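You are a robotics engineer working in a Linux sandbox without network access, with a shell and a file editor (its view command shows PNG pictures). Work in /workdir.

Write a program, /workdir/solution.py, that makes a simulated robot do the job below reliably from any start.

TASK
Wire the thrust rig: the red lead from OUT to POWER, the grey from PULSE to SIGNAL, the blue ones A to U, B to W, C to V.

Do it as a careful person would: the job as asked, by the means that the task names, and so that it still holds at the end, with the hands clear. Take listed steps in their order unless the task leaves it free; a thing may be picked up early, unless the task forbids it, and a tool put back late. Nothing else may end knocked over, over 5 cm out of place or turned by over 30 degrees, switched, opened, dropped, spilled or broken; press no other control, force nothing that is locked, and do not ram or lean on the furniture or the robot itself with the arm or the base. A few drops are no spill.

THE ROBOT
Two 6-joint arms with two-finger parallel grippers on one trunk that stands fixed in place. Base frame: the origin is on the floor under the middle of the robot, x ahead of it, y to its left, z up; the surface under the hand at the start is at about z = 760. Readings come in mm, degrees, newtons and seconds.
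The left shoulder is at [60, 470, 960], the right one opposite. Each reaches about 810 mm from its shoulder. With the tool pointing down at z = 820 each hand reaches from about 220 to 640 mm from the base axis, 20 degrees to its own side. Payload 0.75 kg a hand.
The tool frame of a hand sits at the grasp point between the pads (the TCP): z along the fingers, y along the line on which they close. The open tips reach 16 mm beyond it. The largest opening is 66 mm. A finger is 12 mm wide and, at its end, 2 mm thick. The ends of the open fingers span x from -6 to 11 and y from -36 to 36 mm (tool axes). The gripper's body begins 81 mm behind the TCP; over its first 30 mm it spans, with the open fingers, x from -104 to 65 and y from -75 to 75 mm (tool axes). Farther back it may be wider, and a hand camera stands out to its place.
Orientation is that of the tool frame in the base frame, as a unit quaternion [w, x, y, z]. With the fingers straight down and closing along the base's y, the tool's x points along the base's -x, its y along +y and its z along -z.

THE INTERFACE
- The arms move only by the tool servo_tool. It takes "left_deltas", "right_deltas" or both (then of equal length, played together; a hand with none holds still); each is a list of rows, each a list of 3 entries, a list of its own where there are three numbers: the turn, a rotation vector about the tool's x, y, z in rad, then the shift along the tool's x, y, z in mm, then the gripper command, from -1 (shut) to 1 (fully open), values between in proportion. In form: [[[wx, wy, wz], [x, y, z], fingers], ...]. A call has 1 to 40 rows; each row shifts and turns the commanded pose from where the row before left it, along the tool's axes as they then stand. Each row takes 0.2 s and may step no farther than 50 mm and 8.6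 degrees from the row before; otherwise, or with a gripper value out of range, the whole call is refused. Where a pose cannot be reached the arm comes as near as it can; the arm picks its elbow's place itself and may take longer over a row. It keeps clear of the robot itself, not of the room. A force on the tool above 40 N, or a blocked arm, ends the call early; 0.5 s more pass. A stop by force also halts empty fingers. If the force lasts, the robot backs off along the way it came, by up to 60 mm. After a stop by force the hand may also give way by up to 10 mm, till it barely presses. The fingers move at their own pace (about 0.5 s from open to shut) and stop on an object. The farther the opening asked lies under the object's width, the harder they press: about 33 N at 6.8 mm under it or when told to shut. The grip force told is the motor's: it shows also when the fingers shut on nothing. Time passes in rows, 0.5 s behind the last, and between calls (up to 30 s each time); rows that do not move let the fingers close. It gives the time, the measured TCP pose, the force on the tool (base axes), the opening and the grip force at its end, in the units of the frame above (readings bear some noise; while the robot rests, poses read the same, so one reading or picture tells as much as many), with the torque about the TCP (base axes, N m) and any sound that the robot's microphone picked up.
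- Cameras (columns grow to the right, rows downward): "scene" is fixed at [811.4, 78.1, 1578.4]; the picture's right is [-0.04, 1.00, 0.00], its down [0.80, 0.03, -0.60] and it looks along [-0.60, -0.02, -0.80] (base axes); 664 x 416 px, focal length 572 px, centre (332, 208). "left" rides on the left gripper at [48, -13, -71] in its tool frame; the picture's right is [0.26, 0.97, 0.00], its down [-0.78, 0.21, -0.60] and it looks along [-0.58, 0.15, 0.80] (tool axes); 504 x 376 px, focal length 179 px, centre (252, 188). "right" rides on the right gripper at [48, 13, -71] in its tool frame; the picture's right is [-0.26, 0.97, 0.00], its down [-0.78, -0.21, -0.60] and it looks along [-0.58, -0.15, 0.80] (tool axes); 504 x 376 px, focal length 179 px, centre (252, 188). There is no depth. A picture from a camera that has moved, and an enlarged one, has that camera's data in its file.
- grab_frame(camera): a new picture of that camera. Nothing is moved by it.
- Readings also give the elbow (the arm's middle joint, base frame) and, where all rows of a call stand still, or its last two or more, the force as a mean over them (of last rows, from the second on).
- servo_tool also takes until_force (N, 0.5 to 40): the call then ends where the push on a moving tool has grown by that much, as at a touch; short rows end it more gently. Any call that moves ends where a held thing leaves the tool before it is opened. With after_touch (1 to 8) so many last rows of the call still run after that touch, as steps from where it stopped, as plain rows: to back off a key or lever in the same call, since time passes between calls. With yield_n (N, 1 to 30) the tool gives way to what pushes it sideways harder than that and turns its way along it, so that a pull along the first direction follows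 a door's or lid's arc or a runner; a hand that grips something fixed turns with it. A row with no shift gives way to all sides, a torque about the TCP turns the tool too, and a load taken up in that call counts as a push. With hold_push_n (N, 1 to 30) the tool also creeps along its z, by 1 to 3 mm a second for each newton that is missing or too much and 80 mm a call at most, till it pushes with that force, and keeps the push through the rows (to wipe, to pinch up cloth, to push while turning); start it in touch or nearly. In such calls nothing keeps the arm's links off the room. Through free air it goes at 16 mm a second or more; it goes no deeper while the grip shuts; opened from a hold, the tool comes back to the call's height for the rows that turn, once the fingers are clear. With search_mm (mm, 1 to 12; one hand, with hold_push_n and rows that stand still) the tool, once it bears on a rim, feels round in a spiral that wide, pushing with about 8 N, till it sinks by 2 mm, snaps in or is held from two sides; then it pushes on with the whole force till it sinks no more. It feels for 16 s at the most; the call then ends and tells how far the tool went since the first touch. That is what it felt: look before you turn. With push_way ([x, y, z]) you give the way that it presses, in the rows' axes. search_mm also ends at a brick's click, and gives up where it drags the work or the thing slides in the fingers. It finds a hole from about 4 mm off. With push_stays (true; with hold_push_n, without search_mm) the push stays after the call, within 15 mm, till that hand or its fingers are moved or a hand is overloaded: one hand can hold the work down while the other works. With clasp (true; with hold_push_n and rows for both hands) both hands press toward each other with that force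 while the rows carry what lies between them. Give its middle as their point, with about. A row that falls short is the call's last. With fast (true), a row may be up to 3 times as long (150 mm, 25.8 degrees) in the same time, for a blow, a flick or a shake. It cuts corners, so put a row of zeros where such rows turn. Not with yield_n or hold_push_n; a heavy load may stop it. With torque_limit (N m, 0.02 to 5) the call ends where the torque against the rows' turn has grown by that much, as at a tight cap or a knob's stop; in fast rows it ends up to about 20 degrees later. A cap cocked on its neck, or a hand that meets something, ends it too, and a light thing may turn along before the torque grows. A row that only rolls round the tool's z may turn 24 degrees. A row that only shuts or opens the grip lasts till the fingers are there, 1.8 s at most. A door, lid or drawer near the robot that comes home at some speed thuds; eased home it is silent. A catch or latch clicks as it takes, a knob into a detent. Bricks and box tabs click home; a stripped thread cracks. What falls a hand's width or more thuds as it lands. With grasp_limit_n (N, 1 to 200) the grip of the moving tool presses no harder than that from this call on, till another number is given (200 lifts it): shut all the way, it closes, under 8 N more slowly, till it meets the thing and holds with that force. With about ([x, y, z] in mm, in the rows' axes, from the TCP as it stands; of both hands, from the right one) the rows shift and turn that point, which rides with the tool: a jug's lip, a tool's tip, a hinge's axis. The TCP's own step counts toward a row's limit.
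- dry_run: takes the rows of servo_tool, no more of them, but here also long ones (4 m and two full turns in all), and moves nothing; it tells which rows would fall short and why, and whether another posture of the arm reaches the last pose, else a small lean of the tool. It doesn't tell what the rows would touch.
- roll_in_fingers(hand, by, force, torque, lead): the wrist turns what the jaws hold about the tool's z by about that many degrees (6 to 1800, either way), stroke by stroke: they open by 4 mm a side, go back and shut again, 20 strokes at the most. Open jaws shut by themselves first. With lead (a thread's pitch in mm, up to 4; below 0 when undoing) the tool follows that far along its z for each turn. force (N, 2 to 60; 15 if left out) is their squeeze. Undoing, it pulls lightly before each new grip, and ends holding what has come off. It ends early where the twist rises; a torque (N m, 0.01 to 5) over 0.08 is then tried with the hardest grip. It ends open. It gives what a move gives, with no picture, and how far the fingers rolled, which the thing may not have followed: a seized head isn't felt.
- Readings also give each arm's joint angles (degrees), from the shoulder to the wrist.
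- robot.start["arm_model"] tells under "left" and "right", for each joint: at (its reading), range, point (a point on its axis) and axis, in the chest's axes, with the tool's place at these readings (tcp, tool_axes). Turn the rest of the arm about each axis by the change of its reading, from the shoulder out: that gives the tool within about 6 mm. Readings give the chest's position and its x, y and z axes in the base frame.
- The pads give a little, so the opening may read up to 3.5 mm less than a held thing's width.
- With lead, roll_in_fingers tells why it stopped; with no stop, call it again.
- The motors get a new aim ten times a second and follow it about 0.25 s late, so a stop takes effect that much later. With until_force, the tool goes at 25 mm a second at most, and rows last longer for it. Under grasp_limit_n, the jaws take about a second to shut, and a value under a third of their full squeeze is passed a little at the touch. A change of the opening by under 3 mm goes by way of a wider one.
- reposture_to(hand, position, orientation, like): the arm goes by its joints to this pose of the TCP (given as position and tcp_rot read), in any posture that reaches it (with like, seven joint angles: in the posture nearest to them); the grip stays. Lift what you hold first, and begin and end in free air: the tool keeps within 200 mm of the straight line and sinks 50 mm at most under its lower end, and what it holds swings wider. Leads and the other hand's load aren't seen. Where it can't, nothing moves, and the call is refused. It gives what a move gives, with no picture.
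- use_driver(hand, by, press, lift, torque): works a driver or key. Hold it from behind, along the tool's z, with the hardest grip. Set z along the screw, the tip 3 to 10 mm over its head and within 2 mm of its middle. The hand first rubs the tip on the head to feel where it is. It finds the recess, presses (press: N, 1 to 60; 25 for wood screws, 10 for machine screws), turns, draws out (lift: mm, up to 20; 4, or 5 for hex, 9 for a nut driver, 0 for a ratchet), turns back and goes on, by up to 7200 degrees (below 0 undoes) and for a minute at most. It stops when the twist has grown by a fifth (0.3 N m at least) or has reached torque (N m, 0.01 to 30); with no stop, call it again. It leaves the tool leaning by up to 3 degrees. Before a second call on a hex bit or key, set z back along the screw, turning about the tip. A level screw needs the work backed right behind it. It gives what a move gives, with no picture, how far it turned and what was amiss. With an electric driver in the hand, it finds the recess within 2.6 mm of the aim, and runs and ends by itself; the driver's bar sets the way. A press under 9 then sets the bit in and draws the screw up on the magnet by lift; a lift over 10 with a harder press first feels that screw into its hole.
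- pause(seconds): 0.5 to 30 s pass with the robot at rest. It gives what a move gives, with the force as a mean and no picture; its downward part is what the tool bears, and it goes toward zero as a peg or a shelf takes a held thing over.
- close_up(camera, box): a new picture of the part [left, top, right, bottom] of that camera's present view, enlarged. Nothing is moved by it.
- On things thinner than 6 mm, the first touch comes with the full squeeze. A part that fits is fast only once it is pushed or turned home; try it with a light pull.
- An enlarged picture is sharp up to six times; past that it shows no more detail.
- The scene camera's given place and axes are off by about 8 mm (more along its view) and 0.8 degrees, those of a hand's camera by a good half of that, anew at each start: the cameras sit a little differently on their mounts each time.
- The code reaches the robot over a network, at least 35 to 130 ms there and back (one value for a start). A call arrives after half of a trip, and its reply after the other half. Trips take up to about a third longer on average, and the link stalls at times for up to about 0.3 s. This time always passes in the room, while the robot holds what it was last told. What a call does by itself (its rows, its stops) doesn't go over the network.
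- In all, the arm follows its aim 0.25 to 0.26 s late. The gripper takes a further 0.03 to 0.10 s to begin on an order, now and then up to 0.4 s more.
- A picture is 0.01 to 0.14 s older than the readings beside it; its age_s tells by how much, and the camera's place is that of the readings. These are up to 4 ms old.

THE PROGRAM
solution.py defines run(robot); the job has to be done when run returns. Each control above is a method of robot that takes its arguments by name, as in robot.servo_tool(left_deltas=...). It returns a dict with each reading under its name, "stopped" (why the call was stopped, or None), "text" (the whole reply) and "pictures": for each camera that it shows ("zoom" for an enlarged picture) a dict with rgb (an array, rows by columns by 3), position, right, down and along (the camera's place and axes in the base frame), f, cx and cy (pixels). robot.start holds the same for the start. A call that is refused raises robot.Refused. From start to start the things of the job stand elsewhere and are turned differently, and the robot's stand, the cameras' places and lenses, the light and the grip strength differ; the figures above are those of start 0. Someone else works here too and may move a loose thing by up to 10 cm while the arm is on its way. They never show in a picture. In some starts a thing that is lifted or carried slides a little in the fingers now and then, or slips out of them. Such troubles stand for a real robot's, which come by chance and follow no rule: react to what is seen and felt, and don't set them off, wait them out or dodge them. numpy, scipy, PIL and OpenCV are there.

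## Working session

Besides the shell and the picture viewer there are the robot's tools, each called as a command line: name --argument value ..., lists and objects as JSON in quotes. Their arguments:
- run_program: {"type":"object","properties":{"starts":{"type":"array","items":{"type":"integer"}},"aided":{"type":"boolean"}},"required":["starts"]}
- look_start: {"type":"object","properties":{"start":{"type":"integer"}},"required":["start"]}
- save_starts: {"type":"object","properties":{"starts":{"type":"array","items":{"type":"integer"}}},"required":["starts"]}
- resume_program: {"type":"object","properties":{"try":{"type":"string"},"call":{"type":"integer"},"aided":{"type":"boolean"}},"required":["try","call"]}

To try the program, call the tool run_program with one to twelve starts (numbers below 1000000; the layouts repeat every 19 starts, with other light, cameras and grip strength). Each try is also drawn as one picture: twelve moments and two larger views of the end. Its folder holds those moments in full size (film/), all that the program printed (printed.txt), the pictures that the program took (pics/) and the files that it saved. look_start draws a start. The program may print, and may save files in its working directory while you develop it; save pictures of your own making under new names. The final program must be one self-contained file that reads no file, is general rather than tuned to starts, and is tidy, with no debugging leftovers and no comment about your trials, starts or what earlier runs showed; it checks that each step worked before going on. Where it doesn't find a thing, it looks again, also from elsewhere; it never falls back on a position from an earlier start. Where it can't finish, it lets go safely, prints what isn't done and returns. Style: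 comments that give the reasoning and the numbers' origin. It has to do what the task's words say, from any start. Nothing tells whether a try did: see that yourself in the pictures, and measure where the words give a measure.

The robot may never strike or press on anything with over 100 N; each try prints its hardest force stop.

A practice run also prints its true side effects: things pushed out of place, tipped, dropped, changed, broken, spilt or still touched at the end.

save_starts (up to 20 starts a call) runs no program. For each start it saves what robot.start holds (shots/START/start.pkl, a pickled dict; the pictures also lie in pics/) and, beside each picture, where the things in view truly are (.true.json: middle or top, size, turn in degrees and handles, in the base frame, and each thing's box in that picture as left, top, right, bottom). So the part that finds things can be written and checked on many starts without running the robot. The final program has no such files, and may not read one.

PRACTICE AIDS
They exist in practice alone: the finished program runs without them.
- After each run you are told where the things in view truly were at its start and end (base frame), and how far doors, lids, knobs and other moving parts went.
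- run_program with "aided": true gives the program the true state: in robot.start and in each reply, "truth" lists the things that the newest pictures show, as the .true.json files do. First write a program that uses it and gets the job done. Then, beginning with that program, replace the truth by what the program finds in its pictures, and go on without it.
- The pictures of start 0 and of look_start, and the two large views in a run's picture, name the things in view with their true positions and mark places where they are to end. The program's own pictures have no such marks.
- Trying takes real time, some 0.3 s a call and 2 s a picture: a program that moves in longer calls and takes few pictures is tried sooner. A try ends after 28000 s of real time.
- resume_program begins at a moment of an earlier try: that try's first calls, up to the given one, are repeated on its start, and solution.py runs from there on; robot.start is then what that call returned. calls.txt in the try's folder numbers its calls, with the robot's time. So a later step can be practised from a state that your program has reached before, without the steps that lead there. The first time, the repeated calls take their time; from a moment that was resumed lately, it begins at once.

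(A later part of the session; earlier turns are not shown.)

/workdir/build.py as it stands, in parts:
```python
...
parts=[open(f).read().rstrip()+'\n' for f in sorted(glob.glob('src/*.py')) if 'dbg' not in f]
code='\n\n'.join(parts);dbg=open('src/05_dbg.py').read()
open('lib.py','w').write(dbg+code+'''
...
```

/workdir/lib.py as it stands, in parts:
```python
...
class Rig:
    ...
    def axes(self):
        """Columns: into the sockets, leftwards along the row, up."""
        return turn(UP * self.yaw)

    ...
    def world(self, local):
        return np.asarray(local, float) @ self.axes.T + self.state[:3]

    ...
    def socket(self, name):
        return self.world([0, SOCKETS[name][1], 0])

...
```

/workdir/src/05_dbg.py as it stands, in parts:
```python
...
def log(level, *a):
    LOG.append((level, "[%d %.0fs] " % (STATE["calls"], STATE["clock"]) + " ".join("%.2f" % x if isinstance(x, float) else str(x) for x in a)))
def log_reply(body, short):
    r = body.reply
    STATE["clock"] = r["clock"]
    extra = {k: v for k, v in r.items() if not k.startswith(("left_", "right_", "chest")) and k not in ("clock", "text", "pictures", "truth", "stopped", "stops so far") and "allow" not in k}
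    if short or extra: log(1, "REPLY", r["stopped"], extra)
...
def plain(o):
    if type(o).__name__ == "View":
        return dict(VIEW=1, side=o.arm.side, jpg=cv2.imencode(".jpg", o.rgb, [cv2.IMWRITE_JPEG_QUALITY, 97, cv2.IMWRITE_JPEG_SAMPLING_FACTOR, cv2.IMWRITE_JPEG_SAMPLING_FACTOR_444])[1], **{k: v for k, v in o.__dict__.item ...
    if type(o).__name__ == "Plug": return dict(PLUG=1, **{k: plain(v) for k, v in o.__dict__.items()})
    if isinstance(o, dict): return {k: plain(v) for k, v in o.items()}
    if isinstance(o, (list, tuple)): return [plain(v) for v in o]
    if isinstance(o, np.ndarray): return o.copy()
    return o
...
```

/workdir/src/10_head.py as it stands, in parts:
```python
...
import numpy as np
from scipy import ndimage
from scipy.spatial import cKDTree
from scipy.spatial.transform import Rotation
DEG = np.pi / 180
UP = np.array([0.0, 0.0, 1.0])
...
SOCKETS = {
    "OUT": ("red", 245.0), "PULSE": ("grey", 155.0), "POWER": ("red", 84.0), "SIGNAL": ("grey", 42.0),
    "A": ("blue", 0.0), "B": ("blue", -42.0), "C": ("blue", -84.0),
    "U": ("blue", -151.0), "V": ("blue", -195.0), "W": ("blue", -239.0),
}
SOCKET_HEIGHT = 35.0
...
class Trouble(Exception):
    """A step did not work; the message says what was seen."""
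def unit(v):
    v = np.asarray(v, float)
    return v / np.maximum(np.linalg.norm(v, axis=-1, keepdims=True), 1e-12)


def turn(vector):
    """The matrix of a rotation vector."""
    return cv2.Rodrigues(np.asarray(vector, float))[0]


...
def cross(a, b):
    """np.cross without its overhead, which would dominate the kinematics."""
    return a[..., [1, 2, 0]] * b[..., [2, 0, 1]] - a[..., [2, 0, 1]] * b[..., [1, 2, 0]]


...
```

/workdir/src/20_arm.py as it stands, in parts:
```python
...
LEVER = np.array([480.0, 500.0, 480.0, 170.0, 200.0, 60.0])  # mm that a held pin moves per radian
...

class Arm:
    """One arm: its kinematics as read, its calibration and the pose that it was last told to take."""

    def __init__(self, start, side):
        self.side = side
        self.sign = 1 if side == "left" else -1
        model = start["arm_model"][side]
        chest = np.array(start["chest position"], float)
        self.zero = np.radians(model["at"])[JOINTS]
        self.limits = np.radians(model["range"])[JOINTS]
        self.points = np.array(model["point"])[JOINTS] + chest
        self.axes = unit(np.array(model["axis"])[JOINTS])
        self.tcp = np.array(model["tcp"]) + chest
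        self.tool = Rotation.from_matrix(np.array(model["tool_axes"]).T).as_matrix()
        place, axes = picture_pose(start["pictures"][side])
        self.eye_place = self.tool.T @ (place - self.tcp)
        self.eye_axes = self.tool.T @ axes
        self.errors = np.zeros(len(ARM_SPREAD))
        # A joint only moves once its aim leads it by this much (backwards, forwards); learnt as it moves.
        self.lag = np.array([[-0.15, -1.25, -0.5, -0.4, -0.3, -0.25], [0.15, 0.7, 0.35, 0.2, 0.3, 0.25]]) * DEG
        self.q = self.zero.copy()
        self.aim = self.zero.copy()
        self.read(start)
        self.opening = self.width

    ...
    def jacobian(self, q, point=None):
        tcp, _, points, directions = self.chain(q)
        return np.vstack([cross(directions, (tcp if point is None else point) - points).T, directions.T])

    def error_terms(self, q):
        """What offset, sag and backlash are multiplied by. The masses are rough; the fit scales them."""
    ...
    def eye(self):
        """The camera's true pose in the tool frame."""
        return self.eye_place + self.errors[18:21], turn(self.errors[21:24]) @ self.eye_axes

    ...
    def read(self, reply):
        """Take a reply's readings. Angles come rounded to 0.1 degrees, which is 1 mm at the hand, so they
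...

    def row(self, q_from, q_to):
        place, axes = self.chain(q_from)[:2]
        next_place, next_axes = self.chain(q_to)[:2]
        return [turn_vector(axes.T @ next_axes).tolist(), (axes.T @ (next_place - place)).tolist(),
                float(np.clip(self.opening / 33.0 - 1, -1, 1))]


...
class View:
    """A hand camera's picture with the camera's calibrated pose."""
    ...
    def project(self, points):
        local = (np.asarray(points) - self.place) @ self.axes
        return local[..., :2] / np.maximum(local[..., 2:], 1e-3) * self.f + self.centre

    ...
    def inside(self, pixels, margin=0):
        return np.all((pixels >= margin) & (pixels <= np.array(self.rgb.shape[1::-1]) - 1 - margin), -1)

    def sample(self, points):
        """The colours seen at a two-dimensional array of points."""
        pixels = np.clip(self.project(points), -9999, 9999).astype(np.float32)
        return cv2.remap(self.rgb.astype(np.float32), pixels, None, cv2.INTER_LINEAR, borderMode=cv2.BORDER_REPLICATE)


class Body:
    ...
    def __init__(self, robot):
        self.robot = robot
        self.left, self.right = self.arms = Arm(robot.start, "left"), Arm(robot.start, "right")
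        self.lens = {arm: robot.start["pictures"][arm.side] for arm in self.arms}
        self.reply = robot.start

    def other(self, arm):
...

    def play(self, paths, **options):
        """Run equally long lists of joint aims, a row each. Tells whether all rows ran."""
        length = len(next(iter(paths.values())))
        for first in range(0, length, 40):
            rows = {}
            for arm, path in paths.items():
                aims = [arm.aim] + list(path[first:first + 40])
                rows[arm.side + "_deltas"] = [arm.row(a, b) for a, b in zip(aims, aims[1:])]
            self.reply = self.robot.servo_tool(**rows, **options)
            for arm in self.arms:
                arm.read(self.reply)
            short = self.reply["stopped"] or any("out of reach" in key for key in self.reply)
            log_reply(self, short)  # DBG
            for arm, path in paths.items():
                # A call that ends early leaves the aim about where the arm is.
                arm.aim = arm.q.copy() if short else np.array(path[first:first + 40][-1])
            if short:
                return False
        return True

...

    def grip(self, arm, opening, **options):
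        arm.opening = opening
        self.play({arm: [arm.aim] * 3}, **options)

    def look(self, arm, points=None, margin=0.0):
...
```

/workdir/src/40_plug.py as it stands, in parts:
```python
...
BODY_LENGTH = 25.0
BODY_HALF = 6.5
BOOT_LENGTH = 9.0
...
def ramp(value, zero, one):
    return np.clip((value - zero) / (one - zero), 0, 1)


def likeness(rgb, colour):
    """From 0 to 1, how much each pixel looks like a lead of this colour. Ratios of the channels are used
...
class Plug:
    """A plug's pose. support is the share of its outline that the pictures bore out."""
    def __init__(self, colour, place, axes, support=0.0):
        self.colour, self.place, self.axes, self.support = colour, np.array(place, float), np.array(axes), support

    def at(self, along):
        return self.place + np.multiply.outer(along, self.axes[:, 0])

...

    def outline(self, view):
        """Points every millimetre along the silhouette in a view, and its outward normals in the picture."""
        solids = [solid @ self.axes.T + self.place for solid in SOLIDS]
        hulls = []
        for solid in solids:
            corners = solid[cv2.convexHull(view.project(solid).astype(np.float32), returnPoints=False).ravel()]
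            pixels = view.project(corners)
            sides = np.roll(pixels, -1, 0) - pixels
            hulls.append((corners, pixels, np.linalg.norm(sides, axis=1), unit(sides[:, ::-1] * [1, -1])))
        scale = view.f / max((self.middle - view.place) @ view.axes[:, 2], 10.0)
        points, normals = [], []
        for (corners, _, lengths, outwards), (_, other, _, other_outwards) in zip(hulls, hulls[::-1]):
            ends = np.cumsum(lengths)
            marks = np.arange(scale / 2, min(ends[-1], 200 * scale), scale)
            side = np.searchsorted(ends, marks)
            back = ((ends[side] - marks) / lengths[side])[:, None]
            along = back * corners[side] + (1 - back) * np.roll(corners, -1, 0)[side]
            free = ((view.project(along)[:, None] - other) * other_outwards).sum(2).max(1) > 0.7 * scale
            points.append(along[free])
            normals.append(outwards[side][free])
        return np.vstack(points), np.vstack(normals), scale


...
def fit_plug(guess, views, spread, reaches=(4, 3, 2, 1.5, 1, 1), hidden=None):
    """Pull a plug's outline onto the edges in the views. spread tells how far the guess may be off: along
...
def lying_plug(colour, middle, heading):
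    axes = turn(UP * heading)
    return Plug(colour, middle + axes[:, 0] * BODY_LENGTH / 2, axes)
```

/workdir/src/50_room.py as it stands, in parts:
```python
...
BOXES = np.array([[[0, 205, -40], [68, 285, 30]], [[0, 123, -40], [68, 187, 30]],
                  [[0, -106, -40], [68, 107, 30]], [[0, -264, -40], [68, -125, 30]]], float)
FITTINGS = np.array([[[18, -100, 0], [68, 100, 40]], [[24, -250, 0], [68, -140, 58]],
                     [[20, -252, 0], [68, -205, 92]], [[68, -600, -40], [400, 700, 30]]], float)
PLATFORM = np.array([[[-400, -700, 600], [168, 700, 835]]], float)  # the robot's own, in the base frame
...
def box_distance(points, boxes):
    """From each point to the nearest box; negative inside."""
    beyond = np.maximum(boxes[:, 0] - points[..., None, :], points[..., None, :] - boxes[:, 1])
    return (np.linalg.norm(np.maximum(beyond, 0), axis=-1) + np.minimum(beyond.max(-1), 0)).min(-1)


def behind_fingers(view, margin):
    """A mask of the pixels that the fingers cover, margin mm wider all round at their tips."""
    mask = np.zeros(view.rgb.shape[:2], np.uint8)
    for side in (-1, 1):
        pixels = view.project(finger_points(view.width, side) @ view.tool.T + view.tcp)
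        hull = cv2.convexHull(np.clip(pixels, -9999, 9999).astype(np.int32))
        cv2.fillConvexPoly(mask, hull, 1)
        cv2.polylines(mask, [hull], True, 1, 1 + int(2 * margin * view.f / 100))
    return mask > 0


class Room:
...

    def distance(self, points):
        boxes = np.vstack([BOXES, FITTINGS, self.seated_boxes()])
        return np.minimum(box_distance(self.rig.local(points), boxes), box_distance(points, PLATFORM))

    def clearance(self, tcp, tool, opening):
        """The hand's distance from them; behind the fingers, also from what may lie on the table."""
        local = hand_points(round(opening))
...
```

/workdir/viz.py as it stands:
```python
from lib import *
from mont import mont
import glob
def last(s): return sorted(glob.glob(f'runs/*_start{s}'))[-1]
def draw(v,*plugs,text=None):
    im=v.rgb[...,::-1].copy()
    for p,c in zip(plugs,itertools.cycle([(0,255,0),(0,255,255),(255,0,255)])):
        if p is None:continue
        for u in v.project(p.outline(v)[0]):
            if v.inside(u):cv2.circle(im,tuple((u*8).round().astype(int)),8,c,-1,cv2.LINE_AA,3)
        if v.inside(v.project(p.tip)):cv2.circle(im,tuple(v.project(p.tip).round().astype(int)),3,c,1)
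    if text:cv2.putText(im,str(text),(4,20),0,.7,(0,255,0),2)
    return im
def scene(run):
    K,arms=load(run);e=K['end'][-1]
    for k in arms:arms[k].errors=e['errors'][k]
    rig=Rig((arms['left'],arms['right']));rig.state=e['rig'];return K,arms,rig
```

View /workdir/v/m.png

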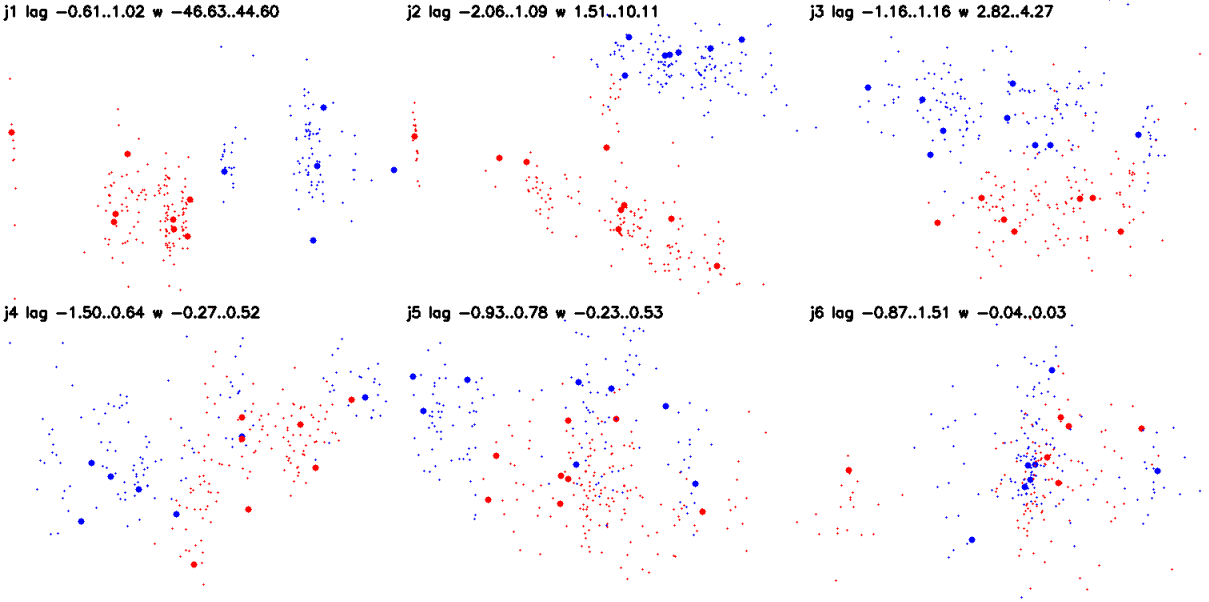

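```bash
cd /workdir && python3 - <<'E'
import re
s=open('src/20_arm.py').read()
s=s.replace('''        # A joint only moves once its aim leads it by this much (backwards, forwards); learnt as it moves.
        self.lag = np.array([[-0.15, -1.25, -0.5, -0.4, -0.3, -0.25], [0.15, 0.7, 0.35, 0.2, 0.3, 0.25]]) * DEG
''','''        self.friction = Friction(self)
''')
s=s.replace('''class Arm:
''','''STIFFNESS = np.array([150e3, 270e3, 380e3, 63e3, 165e3, 60e3])  # N mm per radian, from force against deflection


class Friction:
    """How far each joint's aim has to lead it before it moves, learnt from every move by a Kalman filter.
    The state: by what shift and turn the robot's aim differs from the one reckoned here (it takes only
    steps and never tells their sum), then each joint's extra lead going backwards and going forwards."""

    def __init__(self, arm):
        self.arm = arm
        self.state = np.zeros(18)
        self.doubt = np.eye(18) * (0.2 * DEG) ** 2
        self.lose_aim()

    def lose_aim(self):
        self.state[:6] = self.doubt[:6] = self.doubt[:, :6] = 0
        self.doubt[:6, :6] = np.diag([6.0] * 3 + [0.8 * DEG] * 3) ** 2

    def model(self, q, way):
        """The usual lead of joints going this way (-1, 0 or 1 each), and what the state adds to it."""
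        forwards = (1 + way) / 2
        lifting = 0.3 + 0.17 * self.arm.error_terms(q)[1, 1]  # the shoulder's friction grows with its load
        usual = forwards * [0.15, 0.65, 0.4, 0.15, 0.25, 0.2] - (1 - forwards) * [0.15, lifting, 0.45, 0.15, 0.25, 0.2]
        shifted = np.linalg.inv(self.arm.jacobian(q, np.array([350.0, self.arm.sign * 150, 850])))
        return usual * DEG, np.hstack([shifted, np.diag(1 - forwards), np.diag(forwards)])

    def lead(self, q, way):
        usual, design = self.model(q, way)
        return usual + design @ self.state

    def learn(self, way, distance, noise):
        """After a move of so many mm through free air. A joint that stood still tells little."""
        usual, design = self.model(self.arm.q, way)
        self.doubt[6:, 6:] += np.kron([[1, 0.3], [0.3, 1]], np.eye(6)) * (0.13 * DEG) ** 2 * (distance + 15) / 200
        spread = design @ self.doubt @ design.T + np.diag(np.where(way, noise, 0.25 * DEG) ** 2)
        gain = self.doubt @ design.T @ np.linalg.inv(spread)
        self.state += gain @ (self.arm.aim - self.arm.q - usual - design @ self.state)
        self.doubt -= gain @ design @ self.doubt


class Arm:
''').replace('0.001]\n\n\nSTIFF','0.001]\nSTIFF')
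a=s.index('    def play(');b=s.index('    def grip(')
s=s[:a]+'''    def play(self, paths):
        """Run equally long lists of joint aims, a row each. Raises Trouble if a call ends early."""
        length = len(next(iter(paths.values())))
        for first in range(0, length, 40):
            rows = {}
            for arm, path in paths.items():
                aims = [arm.aim] + list(path[first:first + 40])
                rows[arm.side + "_deltas"] = [arm.row(a, b) for a, b in zip(aims, aims[1:])]
                arm.aim = np.array(aims[-1])
            short = self.servo(rows)
            if short:
                # The aim is now unknown, but an arm that has come to rest is within its friction of it.
                self.servo({arm.side + "_deltas": [arm.row(arm.q, arm.q)] * 2 for arm in paths})
                for arm in paths:
                    arm.aim = arm.q.copy()
                    arm.friction.lose_aim()
                raise Trouble("a move ended early: " + short)

    def servo(self, rows):
        """One call; returns why it fell short, if it did."""
        reply = self.robot.servo_tool(**rows)
        for arm in self.arms:
            arm.read(reply)
        self.heard += str(reply.get("heard", ""))
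        short = reply["stopped"] or next((key for key in reply if "out of reach" in key), None)
        log_reply(reply, short)  # DBG
        return short

    def move(self, goals, step=35.0, rest=1, free=True):
        """Go straight in joint space through each arm's list of goals, at most step mm a row. Each joint is
        aimed past its goal so that friction leaves it on it. free: the hand touches nothing at the end."""
        paths, ways, starts = {}, {}, {arm: arm.q.copy() for arm in goals}
        for arm, stations in goals.items():
            path, last = [arm.aim], arm.q
            for goal in np.atleast_2d(stations):
                ways[arm] = np.sign(goal - last) * (np.abs(goal - last) * LEVER > 0.15)
                if len(path) == 1:  # take up the slack first, so that all joints set off together
                    path += arm.steps(arm.aim, last + arm.friction.lead(last, ways[arm]), 35.0)
                path += arm.steps(path[-1], goal + arm.friction.lead(goal, ways[arm]), step)
                last = goal
            paths[arm] = path[1:]
        length = max(map(len, paths.values())) + rest
        self.play({arm: path + path[-1:] * (length - len(path)) for arm, path in paths.items()})
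        for arm in goals if free else ():
            distance = np.abs((arm.q - starts[arm]) * LEVER).max()
            arm.friction.learn(ways[arm], distance, (0.04 + 0.003 * min(step, distance)) * DEG)
            log(2, "moved", round(distance), (arm.jacobian(arm.q) @ (arm.q - np.atleast_2d(goals[arm])[-1]))[:3], (arm.q - np.atleast_2d(goals[arm])[-1]) / DEG, ways[arm].astype(int))  # DBG

'''+s[b:]
s=s.replace('''    def grip(self, arm, opening, **options):
        arm.opening = opening
        self.play({arm: [arm.aim] * 3}, **options)
''','''    def grip(self, arm, opening):
        """Work the fingers with the joints eased off, so that the hand neither creeps nor springs."""
        eased = arm.q + arm.friction.lead(arm.q, np.zeros(6))
        self.play({arm: arm.steps(arm.aim, eased, 35.0)})
        arm.opening = opening
        self.play({arm: [eased] * 3})
''')
s=s.replace("        self.reply = robot.start\n","        self.heard = \"\"\n")
s=s.replace('''    def row(self, q_from''','''    def steps(self, q_from, q_to, step):
        """Aims from one to the other, at most step mm and 7 degrees apart."""
        change = q_to - q_from
        speeds = np.array([self.jacobian(q_from + part * change) @ change for part in (0, 0.5, 1)])
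        rows = max(np.linalg.norm(speeds[:, :3], axis=1).max() / step,
                   np.linalg.norm(speeds[:, 3:], axis=1).max() / (7 * DEG))
        return list(np.linspace(q_from, q_to, int(rows) + 2)[1:])

    def row(self, q_from''')
s+='''
    def look_ahead(self, arm, wide):
        """The upper half of the view, which the fingers leave free, enlarged twice: all of its width, put
        together from two pictures, or just its middle."""
        height, width = (side // 2 for side in self.lens[arm]["rgb"].shape[:2])
        parts = [self.robot.close_up(camera=arm.side, box=[left, 0, left + width, height])["pictures"]["zoom"]
                 for left in ((0, width) if wide else (width // 2,))]
        return View(arm, dict(parts[0], rgb=np.hstack([part["rgb"] for part in parts])))
'''
open('src/20_arm.py','w').write(s)
s=open('src/05_dbg.py').read()
s=s.replace("def log_reply(body, short):\n    r = body.reply\n","def log_reply(r, short):\n")
open('src/05_dbg.py','w').write(s)
s=open('src/50_room.py').read()
s=s.replace("[[68, -600, -40], [400, 700, 30]]","[[72, -600, -40], [400, 700, 85]]").replace("def behind_fingers(view, margin):","def behind_fingers(view, margin, sides=(-1, 1)):").replace("    for side in (-1, 1):\n        pixels","    for side in sides:\n        pixels")
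open('src/50_room.py','w').write(s)
E
cat > src/60_survey.py <<'E'
# ---------------------------------------------------------------------------------------------------
# The leads on the table, from several views
# ---------------------------------------------------------------------------------------------------

COLOURS = ("red", "grey", "blue")
CABLE_RADIUS = 1.9
CABLE_LENGTH = {"red": 300.0, "grey": 300.0, "blue": 300.0}  # from boot to boot, as traced in pictures

# The space in front of and beside the boxes, cut into cells (rig frame).
GRID_CORNER = np.array([-226.0, -420.0, -SOCKET_HEIGHT - 3.5])
GRID_CELL = np.array([2.0, 2.0, 2.5])
GRID_SHAPE = (148, 470, 34)


def pixel_values(image, pixels):
    return ndimage.map_coordinates(image, pixels.T[::-1], order=1, output=np.float32)


def behind_boxes(eye, points):
    """Which points (rig frame) one of the boxes hides from the eye."""
    with np.errstate(divide="ignore", invalid="ignore"):
        crossings = (BOXES + [[-2], [2]] - eye) / (points - eye)[:, None, None]
    enters, leaves = crossings.min(2).max(2), crossings.max(2).min(2)
    return ((enters < leaves) & (enters < 1)).any(1)


def carve(rig, views):
    """For each colour, how surely each cell holds a lead: all views that see the cell have to agree. That
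    removes glare and whatever else only looks like a lead from one side."""
    pictures = []
    for view in views:
        free = ~behind_fingers(view, 2.0)
        pictures.append(np.dstack([likeness(view.rgb, colour) * free for colour in COLOURS] + [free]).astype(np.float32))
    count = np.zeros(GRID_SHAPE, np.float32)
    for view, picture in zip(views, pictures):
        lens = np.array([[view.f, 0, view.centre[0]], [0, view.f, view.centre[1]], [0, 0, 1]]) @ view.axes.T
        any_colour = picture[..., :3].max(2)
        for level in range(GRID_SHAPE[2]):
            corner = rig.world(GRID_CORNER + GRID_CELL * [0, 0, level]) - view.place
            to_picture = lens @ np.column_stack([rig.axes[:, 1] * GRID_CELL[1], rig.axes[:, 0] * GRID_CELL[0], corner])
            count[..., level] += cv2.warpPerspective(any_colour, to_picture, GRID_SHAPE[1::-1],
                                                     flags=cv2.INTER_LINEAR | cv2.WARP_INVERSE_MAP)
    cells = np.argwhere(count > 1.0)
    cells = cells[box_distance(GRID_CORNER + cells * GRID_CELL, BOXES) > 2]
    local = GRID_CORNER + cells * GRID_CELL
    points = rig.world(local)
    yes, no = np.zeros((3, len(cells))), np.zeros((3, len(cells)))
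    for view, picture in zip(views, pictures):
        pixels = view.project(points)
        *likes, seen = (pixel_values(picture[..., k], pixels) for k in range(4))
        weight = ramp(np.linalg.norm(points - view.place, axis=1), 560, 480)
        beside = local[:, 0] > -2
        weight[beside] *= ~behind_boxes(rig.local(view.place), local[beside])
        yes += weight * likes
        no += weight * (seen - np.maximum(likes, 0.8 * np.max(likes, 0)))  # another lead may lie in front
    volumes = np.zeros((3,) + GRID_SHAPE, np.float32)
    volumes[(slice(None),) + tuple(cells.T)] = ramp(yes / (yes + no + 1e-6), 0.55, 0.9) * ramp(yes, 1.2, 2.0)
    return dict(zip(COLOURS, volumes))


def centre_points(volume):
    """Points about 3 mm apart along the middle of whatever fills the volume (rig frame)."""
    blur = (0.7, 0.7, 1.2)
    smooth = ndimage.gaussian_filter(volume, blur, mode="constant")
    ridge = (smooth > 0.25) & (smooth >= ndimage.maximum_filter(smooth, (1, 1, 5)))
    cells = np.argwhere(ridge & (smooth > 0.8 * ndimage.maximum_filter(smooth, (3, 3, 5))))
    cells = cells[np.argsort(-smooth[tuple(cells.T)])]
    around = np.array(list(itertools.product((-1, 0, 1), (-1, 0, 1), range(-2, 3))))
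    near = np.clip(cells[:, None] + around, 0, np.array(GRID_SHAPE) - 1)
    weights = smooth[tuple(np.moveaxis(near, -1, 0))] ** 2
    points = GRID_CORNER + GRID_CELL * (near * weights[..., None]).sum(1) / weights.sum(1, keepdims=True)
    kept = np.ones(len(points), bool)
    for k, crowd in enumerate(cKDTree(points * [1, 1, 0.5]).query_ball_point(points * [1, 1, 0.5], 2.4)):
        if kept[k]:
            kept[crowd] = False
            kept[k] = True
    return points[kept]


def plug_pattern():
    """Places round a level plug's middle, with weights: for the body and the boot, against what is round."""
    parts = ((1.0, (-10, -6, -2, 2, 6, 10), (-4.5, 0, 4.5)), (0.2, (-15, -17), (-2, 0, 2)),
             (0.3, (-19, -22, -25, -28, -31), (0,)), (-0.25, (-10, -5, 0, 5, 10), (-9.5, 9.5)),
             (-0.15, (-18, -22), (-7, 7)), (-0.25, (16, 19), (-5, -3, 3, 5)), (-0.15, (19, 22, 25, 28, 31), (0,)))
    return np.array([(x, y, 0, weight / len(xs) / len(ys)) for weight, xs, ys in parts for x in xs for y in ys])


def plug_guesses(volume):
    """Middles (rig frame) and headings of what is as thick as a plug and shaped like one, best first."""
    cells = np.argwhere(ndimage.uniform_filter(volume, (5, 5, 1)) > 0.7)
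    cells = cells[(cells[:, 2] >= 4) & (cells[:, 2] % 2 == 0)]  # level 4 is the middle of a lying plug
    pattern, headings = plug_pattern(), np.arange(36) * 10 * DEG
    scores = np.zeros((len(cells), len(headings)))
    for k, heading in enumerate(headings):
        places = cells[:, None] + pattern[:, :3] @ turn(UP * heading).T / GRID_CELL
        scores[:, k] = ndimage.map_coordinates(volume, places.T, order=1).T @ pattern[:, 3] - 0.006 * cells[:, 2]
    middles, best, guesses = GRID_CORNER + cells * GRID_CELL, scores.max(1), []
    while len(guesses) < 12 and len(best) and best.max() > 0.85:
        k = best.argmax()
        guesses.append((middles[k], headings[scores[k].argmax()], best[k]))
        offsets = np.abs((middles - middles[k]) @ turn(UP * guesses[-1][1]))
        best[(offsets[:, 0] < 22) & (offsets[:, 1] < 11) & (offsets[:, 2] < 21)] = 0
    return guesses


def trace_cables(points, plugs):
    """The smoothest way along the points from each plug's boot to each other's: {(i, j): (cost, path)}.
    The search runs over links between points, so that it can charge for the bend from link to link and
    go straight on where cables cross."""
    ends = np.array([plug.at(-BODY_LENGTH - np.array([1.0, BOOT_LENGTH])) for plug in plugs]).reshape(-1, 3)
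    nodes = np.vstack([ends, points])
    flat = nodes * [1, 1, 0.6]  # heights are less sure than places
    tree = cKDTree(flat)
    links = tree.query_pairs(24.0, output_type="ndarray")
    links = links[((links >= len(ends)) | (links % 2 == 1)).all(1)]
    links = links[np.linalg.norm(flat[links[:, 0]] - flat[links[:, 1]], axis=1) > 5]
    links = np.vstack([np.arange(len(ends)).reshape(-1, 2), links])
    lengths = np.linalg.norm(flat[links[:, 0]] - flat[links[:, 1]], axis=1)
    astray = ramp(tree.query(np.linspace(flat[links[:, 0]], flat[links[:, 1]], 7)[1:-1])[0], 1.8, 3.2).mean(0)
    astray[:len(plugs)] = 0
    costs = lengths * (0.01 + 0.8 * astray) + 0.4 * np.maximum(lengths - 11, 0)
    reverse = len(links)
    links, costs = np.vstack([links, links[:, ::-1]]), np.tile(costs, 2)
    ways = unit(flat[links[:, 1]] - flat[links[:, 0]])
    leaves, reaches = (sparse.csr_matrix((np.ones(len(links)), (np.arange(len(links)), links[:, k])),
                                         shape=(len(links), len(nodes))) for k in (0, 1))
    before, after = (reaches @ leaves.T).nonzero()
    bends = np.arccos(np.clip((ways[before] * ways[after]).sum(1), -1, 1))
    gentle = bends < 75 * DEG
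    graph = sparse.csr_matrix(((costs[after] + 12 * bends ** 2)[gentle], (before[gentle], after[gentle])),
                              shape=(len(links),) * 2)
    totals, previous = csgraph.dijkstra(graph, indices=np.arange(len(plugs)), return_predecessors=True)
    traces = {}
    for i, j in itertools.permutations(range(len(plugs)), 2):
        link, path = reverse + j, []
        while previous[i, link] >= 0:
            path.append(nodes[links[link, 0]])
            link = previous[i, link]
        if len(path) > 2:
            traces[i, j] = totals[i, reverse + j], np.array(path[::-1])
    return traces


def path_lengths(path):
    return np.r_[0, np.cumsum(np.linalg.norm(np.diff(path, axis=0), axis=1))]


def pairings(items):
    """All ways to pair the items off; of an odd number, one stays single."""
    if len(items) < 2:
        return [[]]
    ways = [[(items[0], mate)] + rest for mate in items[1:] for rest in pairings([k for k in items[1:] if k != mate])]
    return ways + (pairings(items[1:]) if len(items) % 2 else [])


class Survey:
    """What lies where. plugs: all that were found, each with its socket, its mate and its cable's path as
    far as it has them. points: places along all cables and plugs."""

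    def __init__(self, rig, views, filled):
        self.rig, self.views, self.plugs, self.clouds = rig, views, [], {}
        masks = {view: behind_fingers(view, 2.0) for view in views}
        self.hidden = lambda view, points: ((pixel_values(masks[view], view.project(points)) > 0)
                                            | behind_boxes(rig.local(view.place), rig.local(points) - [3, 0, 0]))
        for colour, volume in carve(rig, views).items():
            plugs = self.find_plugs(colour, volume, filled)
            self.clouds[colour] = rig.world(centre_points(volume))
            if len(plugs) > 1:
                self.pair(plugs, self.clouds[colour])
            self.plugs += plugs
        self.points = np.vstack(list(self.clouds.values()))

    def find_plugs(self, colour, volume, filled):
        rig, plugs = self.rig, []
        for name in filled:
            core = np.array([[x, SOCKETS[name][1] + y, 0] for x in (-6, -10, -14, -18, -22) for y in (-4, 0, 4)])
            if SOCKETS[name][0] == colour and ndimage.map_coordinates(
                    volume, ((core - GRID_CORNER) / GRID_CELL).T, order=1).mean() > 0.5:
                plugs.append(Plug(colour, rig.socket(name), rig.axes, 1.0))
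                plugs[-1].socket = name
        loose = []
        for middle, heading, score in plug_guesses(volume):
            guess = lying_plug(colour, rig.world(middle), heading + rig.yaw)
            views = sorted(self.views, key=lambda view: np.linalg.norm(view.place - guess.middle))[:5]
            loose.append(fit_plug(guess, views, [3, 3, 4, 5, 8, 10], (3, 2, 2, 1.5, 1.5), self.hidden))
            loose[-1].score = score  # DBG
        for plug in sorted(loose, key=lambda plug: -plug.support):
            if plug.support > 0.4 and all(np.linalg.norm(plug.middle - other.middle) > 11 for other in plugs):
                plugs.append(plug)
        self.rejected = getattr(self, "rejected", []) + [p for p in loose if p not in plugs]  # DBG
        return plugs[:sum(socket[0] == colour for socket in SOCKETS.values())]

    def pair(self, plugs, points):
        """Which plugs share a cable: the pairing whose traces are smooth, as long as a cable, and leave no
        cable over."""
        points = points[np.min([plug.distance(points) for plug in plugs], 0) > 2]
        traces = trace_cables(points, plugs)

        def cost(pairing):
            total, gaps = 0.0, np.full(len(points), np.inf)
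            for pair in pairing:
                if pair not in traces:
                    total += 200
                    continue
                bends, path = traces[pair]
                total += min(bends + 12 * np.log1p(((path_lengths(path)[-1] - CABLE_LENGTH[plugs[0].colour]) / 12) ** 2), 200)
                gaps = np.minimum(gaps, cKDTree(path).query(points)[0])
            return total + 0.5 * (gaps > 9).sum()

        ranked = sorted(pairings(list(range(len(plugs)))), key=cost)
        self.margin = cost(ranked[1]) - cost(ranked[0]) if len(ranked) > 1 else np.inf
        for i, j in ranked[0]:
            for end, other in ((i, j), (j, i)):
                plugs[end].mate = plugs[other]
                plugs[end].cable = traces[end, other][1] if (end, other) in traces else None
                plugs[end].bends = traces.get((end, other), [0])[0]  # DBG
E
python3 - <<'E'
s=open('/workdir/src/10_head.py').read()
s=s.replace("from scipy import ndimage\n","from scipy import ndimage, sparse\nfrom scipy.sparse import csgraph\n");open('/workdir/src/10_head.py','w').write(s)
s=open('/workdir/src/40_plug.py').read()
s=s.replace("np.array(axes), support\n","np.array(axes), support\n        self.socket = self.mate = self.cable = None\n")
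s=s.replace('''    def outline(self''','''    def distance(self, points):
        """Roughly how far points are from the plug. Height counts little, as the views leave it unsure."""
        beyond = np.abs((points - self.place) @ self.axes + [16, 0, 0]) - [16, BODY_HALF, BODY_HALF]
        return np.linalg.norm(np.maximum(beyond, 0) * [1, 1, 0.3], axis=-1)

    def outline(self''');open('/workdir/src/40_plug.py','w').write(s)
s=open('/workdir/src/05_dbg.py').read()
s=s.replace("for k, v in o.__dict__.items()})\n    if isinstance(o, dict)","for k, v in o.__dict__.items() if k != 'mate'})\n    if isinstance(o, dict)");open('/workdir/src/05_dbg.py','w').write(s)
E
cat >> viz.py <<'E'
def plan(S,text=''):
    rig=S.rig;x,y=np.meshgrid(np.arange(70,-226,-1.),np.arange(480,-400,-1.),indexing='ij');G=rig.world(np.stack([x,y,x*0-31],-1))
    best=np.zeros(x.shape);im=np.zeros(x.shape+(3,))
    for v in S.views:
        px=v.project(G);w=v.inside(px)*(-unit(G-v.place)[...,2])*(pixel_values(behind_fingers(v,2),px.reshape(-1,2)).reshape(x.shape)==0);m=w>best;im[m]=v.sample(G)[m];best=np.maximum(best,w)
    im=np.ascontiguousarray(im[...,::-1].astype(np.uint8))
    P=lambda p:tuple(int(round(k)) for k in(480-rig.local(p)[1],70-rig.local(p)[0]))
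    for c,pts in S.clouds.items():
        for p in pts:cv2.circle(im,P(p),1 if p[2]-rig.table>14 else 0,{'red':(255,255,255),'grey':(0,0,0),'blue':(0,255,255)}[c],-1)
    for p in S.plugs:
        cv2.arrowedLine(im,P(p.tail),P(p.tip),(0,160,0) if p.socket else (0,255,0),1,cv2.LINE_AA,tipLength=.2)
        if p.mate:cv2.line(im,P(p.middle),P(p.mate.middle),(255,0,255) if p.cable is not None else (0,0,0),1)
    cv2.putText(im,str(text),(4,20),0,.6,(0,255,0),2);return im
E
cat > /tmp/a.py <<'E'
import sys;sys.path.insert(0,'/workdir')
from viz import *
ims=[]
for r in sorted(glob.glob(f'runs/{sys.argv[1]}_*')):
    K,arms,rig=scene(r);t=time.time()
    S=Survey(rig,[t['v'] for t in K['top']],[])
    print(r[9:],'%.1fs'%(time.time()-t),'m%.0f'%S.margin,' '.join('%s%.2f/%.1f/z%.1f/L%d/%d'%(p.colour[0],p.support,p.score,p.middle[2]-rig.table,path_lengths(p.cable)[-1] if p.cable is not None else 0,getattr(p,'bends',0)) for p in S.plugs),'REJ',['%s%.2f/%.1f'%(p.colour[0],p.support,p.score) for p in S.rejected])
    ims.append(plan(S,r))
cv2.imwrite('v/m.png',np.vstack([ims[int(k)] for k in sys.argv[2:]]))
E
python3 build.py exp/e3.py; python3 /tmp/a.py 011 4 5 6 8
```

```text
start0 3.3s m0 r0.71/1.3/z5.8/L0/0 r0.64/1.3/z4.8/L0/0 g0.62/1.4/z5.3/L313/24 g0.54/1.4/z5.0/L313/24 b0.73/1.2/z3.5/L0/0 b0.65/1.3/z4.7/L0/0 b0.63/1.3/z5.4/L0/0 b0.60/1.2/z5.4/L0/0 b0.52/1.3/z5.0/L0/0 REJ ['g0.35/1.1', 'g0.25/1.1', 'g0.34/1.0', 'g0.30/1.0', 'g0.16/1.0', 'g0.38/1.0', 'g0.34/0.9', 'g0.12/0.9', 'g0.16/0.9']
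start1 5.5s m0 g0.63/1.4/z6.3/L313/34 g0.53/1.4/z6.3/L313/34 b0.72/1.3/z6.3/L0/0 b0.71/1.3/z5.1/L0/0 b0.65/1.3/z6.4/L0/0 b0.51/1.4/z5.8/L0/0 b0.49/1.4/z7.6/L0/0 REJ ['g0.20/1.3', 'g0.18/1.3', 'g0.28/1.2', 'g0.27/1.2', 'g0.15/1.1', 'g0.36/1.1', 'g0.26/1.1', 'g0.08/1.1']
start2 5.0s m130 g0.58/1.4/z6.0/L0/0 g0.58/1.4/z6.8/L0/0 b0.73/1.3/z6.4/L232/54 b0.67/1.4/z5.9/L0/0 b0.66/1.3/z6.1/L0/0 b0.54/1.4/z6.5/L232/54 REJ ['g0.24/1.1', 'g0.27/1.1', 'g0.19/1.1', 'g0.25/1.1', 'g0.22/1.1', 'g0.08/1.1', 'g0.23/1.1', 'g0.31/1.1']
start3 9.3s m0 r0.74/1.4/z4.5/L0/0 g0.73/1.4/z7.2/L311/27 g0.67/1.4/z7.0/L311/27 b0.73/1.3/z6.8/L0/0 b0.73/1.4/z6.6/L0/0 b0.70/1.3/z6.0/L0/0 b0.56/1.4/z5.7/L0/0 b0.52/1.4/z6.3/L0/0 REJ ['g0.20/1.4', 'g0.33/1.2', 'g0.25/1.1', 'g0.32/1.1', 'g0.25/1.1', 'g0.20/1.1', 'g0.18/1.0', 'g0.13/1.0']
start4 9.5s m0 r0.56/1.3/z7.4/L311/77 r0.48/1.3/z6.3/L311/77 g0.63/1.4/z5.7/L0/0 g0.47/1.1/z67.0/L0/0 b0.68/1.3/z5.9/L0/0 b0.62/1.3/z6.0/L0/0 b0.54/1.4/z6.3/L0/0 b0.53/1.4/z6.5/L0/0 b0.48/1.3/z5.8/L0/0 b0.47/1.3/z5.5/L0/0 REJ ['g0.35/1.2', 'g0.37/1.1', 'g0.21/1.1', 'g0.18/1.1', 'g0.24/1.1', 'g0.17/1.1', 'g0.22/1.1', 'g0.17/1.1', 'g0.15/1.0']
start5 3.1s m0 r0.80/1.3/z4.5/L312/38 r0.70/1.3/z5.2/L312/38 g0.75/1.4/z5.5/L0/0 g0.74/1.3/z5.3/L0/0 b0.72/1.3/z5.7/L0/0 b0.70/1.4/z6.1/L0/0 b0.66/1.3/z6.7/L0/0 b0.61/1.3/z6.0/L0/0 b0.57/1.3/z5.4/L0/0 REJ ['g0.26/1.3', 'g0.24/1.1', 'g0.10/1.1', 'g0.30/1.1', 'g0.19/1.1', 'g0.14/1.1', 'g0.22/1.0', 'g0.20/1.0', 'g0.32/1.0']
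start6 4.7s m0 r0.76/1.4/z6.6/L0/0 r0.68/1.4/z6.7/L0/0 g0.70/1.4/z6.0/L0/0 g0.66/1.4/z6.0/L0/0 b0.68/1.3/z5.9/L0/0 b0.59/1.4/z6.6/L0/0 b0.53/1.4/z6.3/L280/243 b0.50/1.3/z5.4/L280/243 b0.46/1.3/z5.5/L0/0 REJ ['g0.18/1.1', 'g0.15/1.1', 'g0.33/1.0', 'g0.23/1.0', 'g0.20/1.0', 'g0.25/1.0', 'g0.32/1.0', 'g0.21/1.0']
start7 6.5s m2 r0.63/1.3/z5.1/L0/0 r0.54/1.3/z5.8/L0/0 g0.80/1.4/z5.5/L0/0 g0.76/1.4/z5.5/L0/0 b0.69/1.4/z5.6/L312/47 b0.60/1.4/z7.0/L312/47 b0.59/1.3/z6.6/L241/54 b0.51/1.4/z6.0/L0/0 b0.50/1.4/z6.0/L241/54 REJ ['g0.29/1.2', 'g0.08/1.2', 'g0.23/1.1', 'g0.32/1.1', 'g0.12/1.1', 'g0.37/1.1', 'g0.15/1.1', 'g0.28/1.1', 'g0.18/1.1', 'b0.30/0.9']
start8 4.7s m0 r0.59/1.3/z5.3/L0/0 r0.58/1.3/z6.2/L0/0 g0.72/1.4/z6.4/L313/34 g0.71/1.4/z6.1/L313/34 b0.78/1.3/z5.5/L0/0 b0.72/1.3/z6.1/L0/0 b0.70/1.4/z6.5/L313/59 b0.66/1.3/z5.8/L0/0 b0.63/1.4/z6.2/L0/0 b0.56/1.4/z5.5/L313/59 REJ ['g0.23/1.2', 'g0.34/1.2', 'g0.30/1.1', 'g0.09/1.1', 'g0.30/1.1', 'g0.21/1.1', 'g0.21/1.1', 'g0.36/1.0']
start9 3.8s m0 r0.69/1.3/z4.8/L0/0 r0.65/1.3/z5.2/L0/0 g0.75/1.2/z4.9/L0/0 g0.72/1.3/z5.5/L0/0 b0.73/1.3/z6.5/L0/0 b0.61/1.3/z6.7/L0/0 b0.60/1.3/z6.6/L0/0 b0.58/1.3/z6.0/L0/0 b0.49/1.2/z4.7/L0/0 b0.45/1.3/z5.2/L0/0 REJ ['g0.31/1.1', 'g0.23/1.1', 'g0.26/1.1', 'g0.26/1.1', 'g0.16/1.1', 'g0.17/1.1', 'g0.38/1.1', 'g0.31/1.0']
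```

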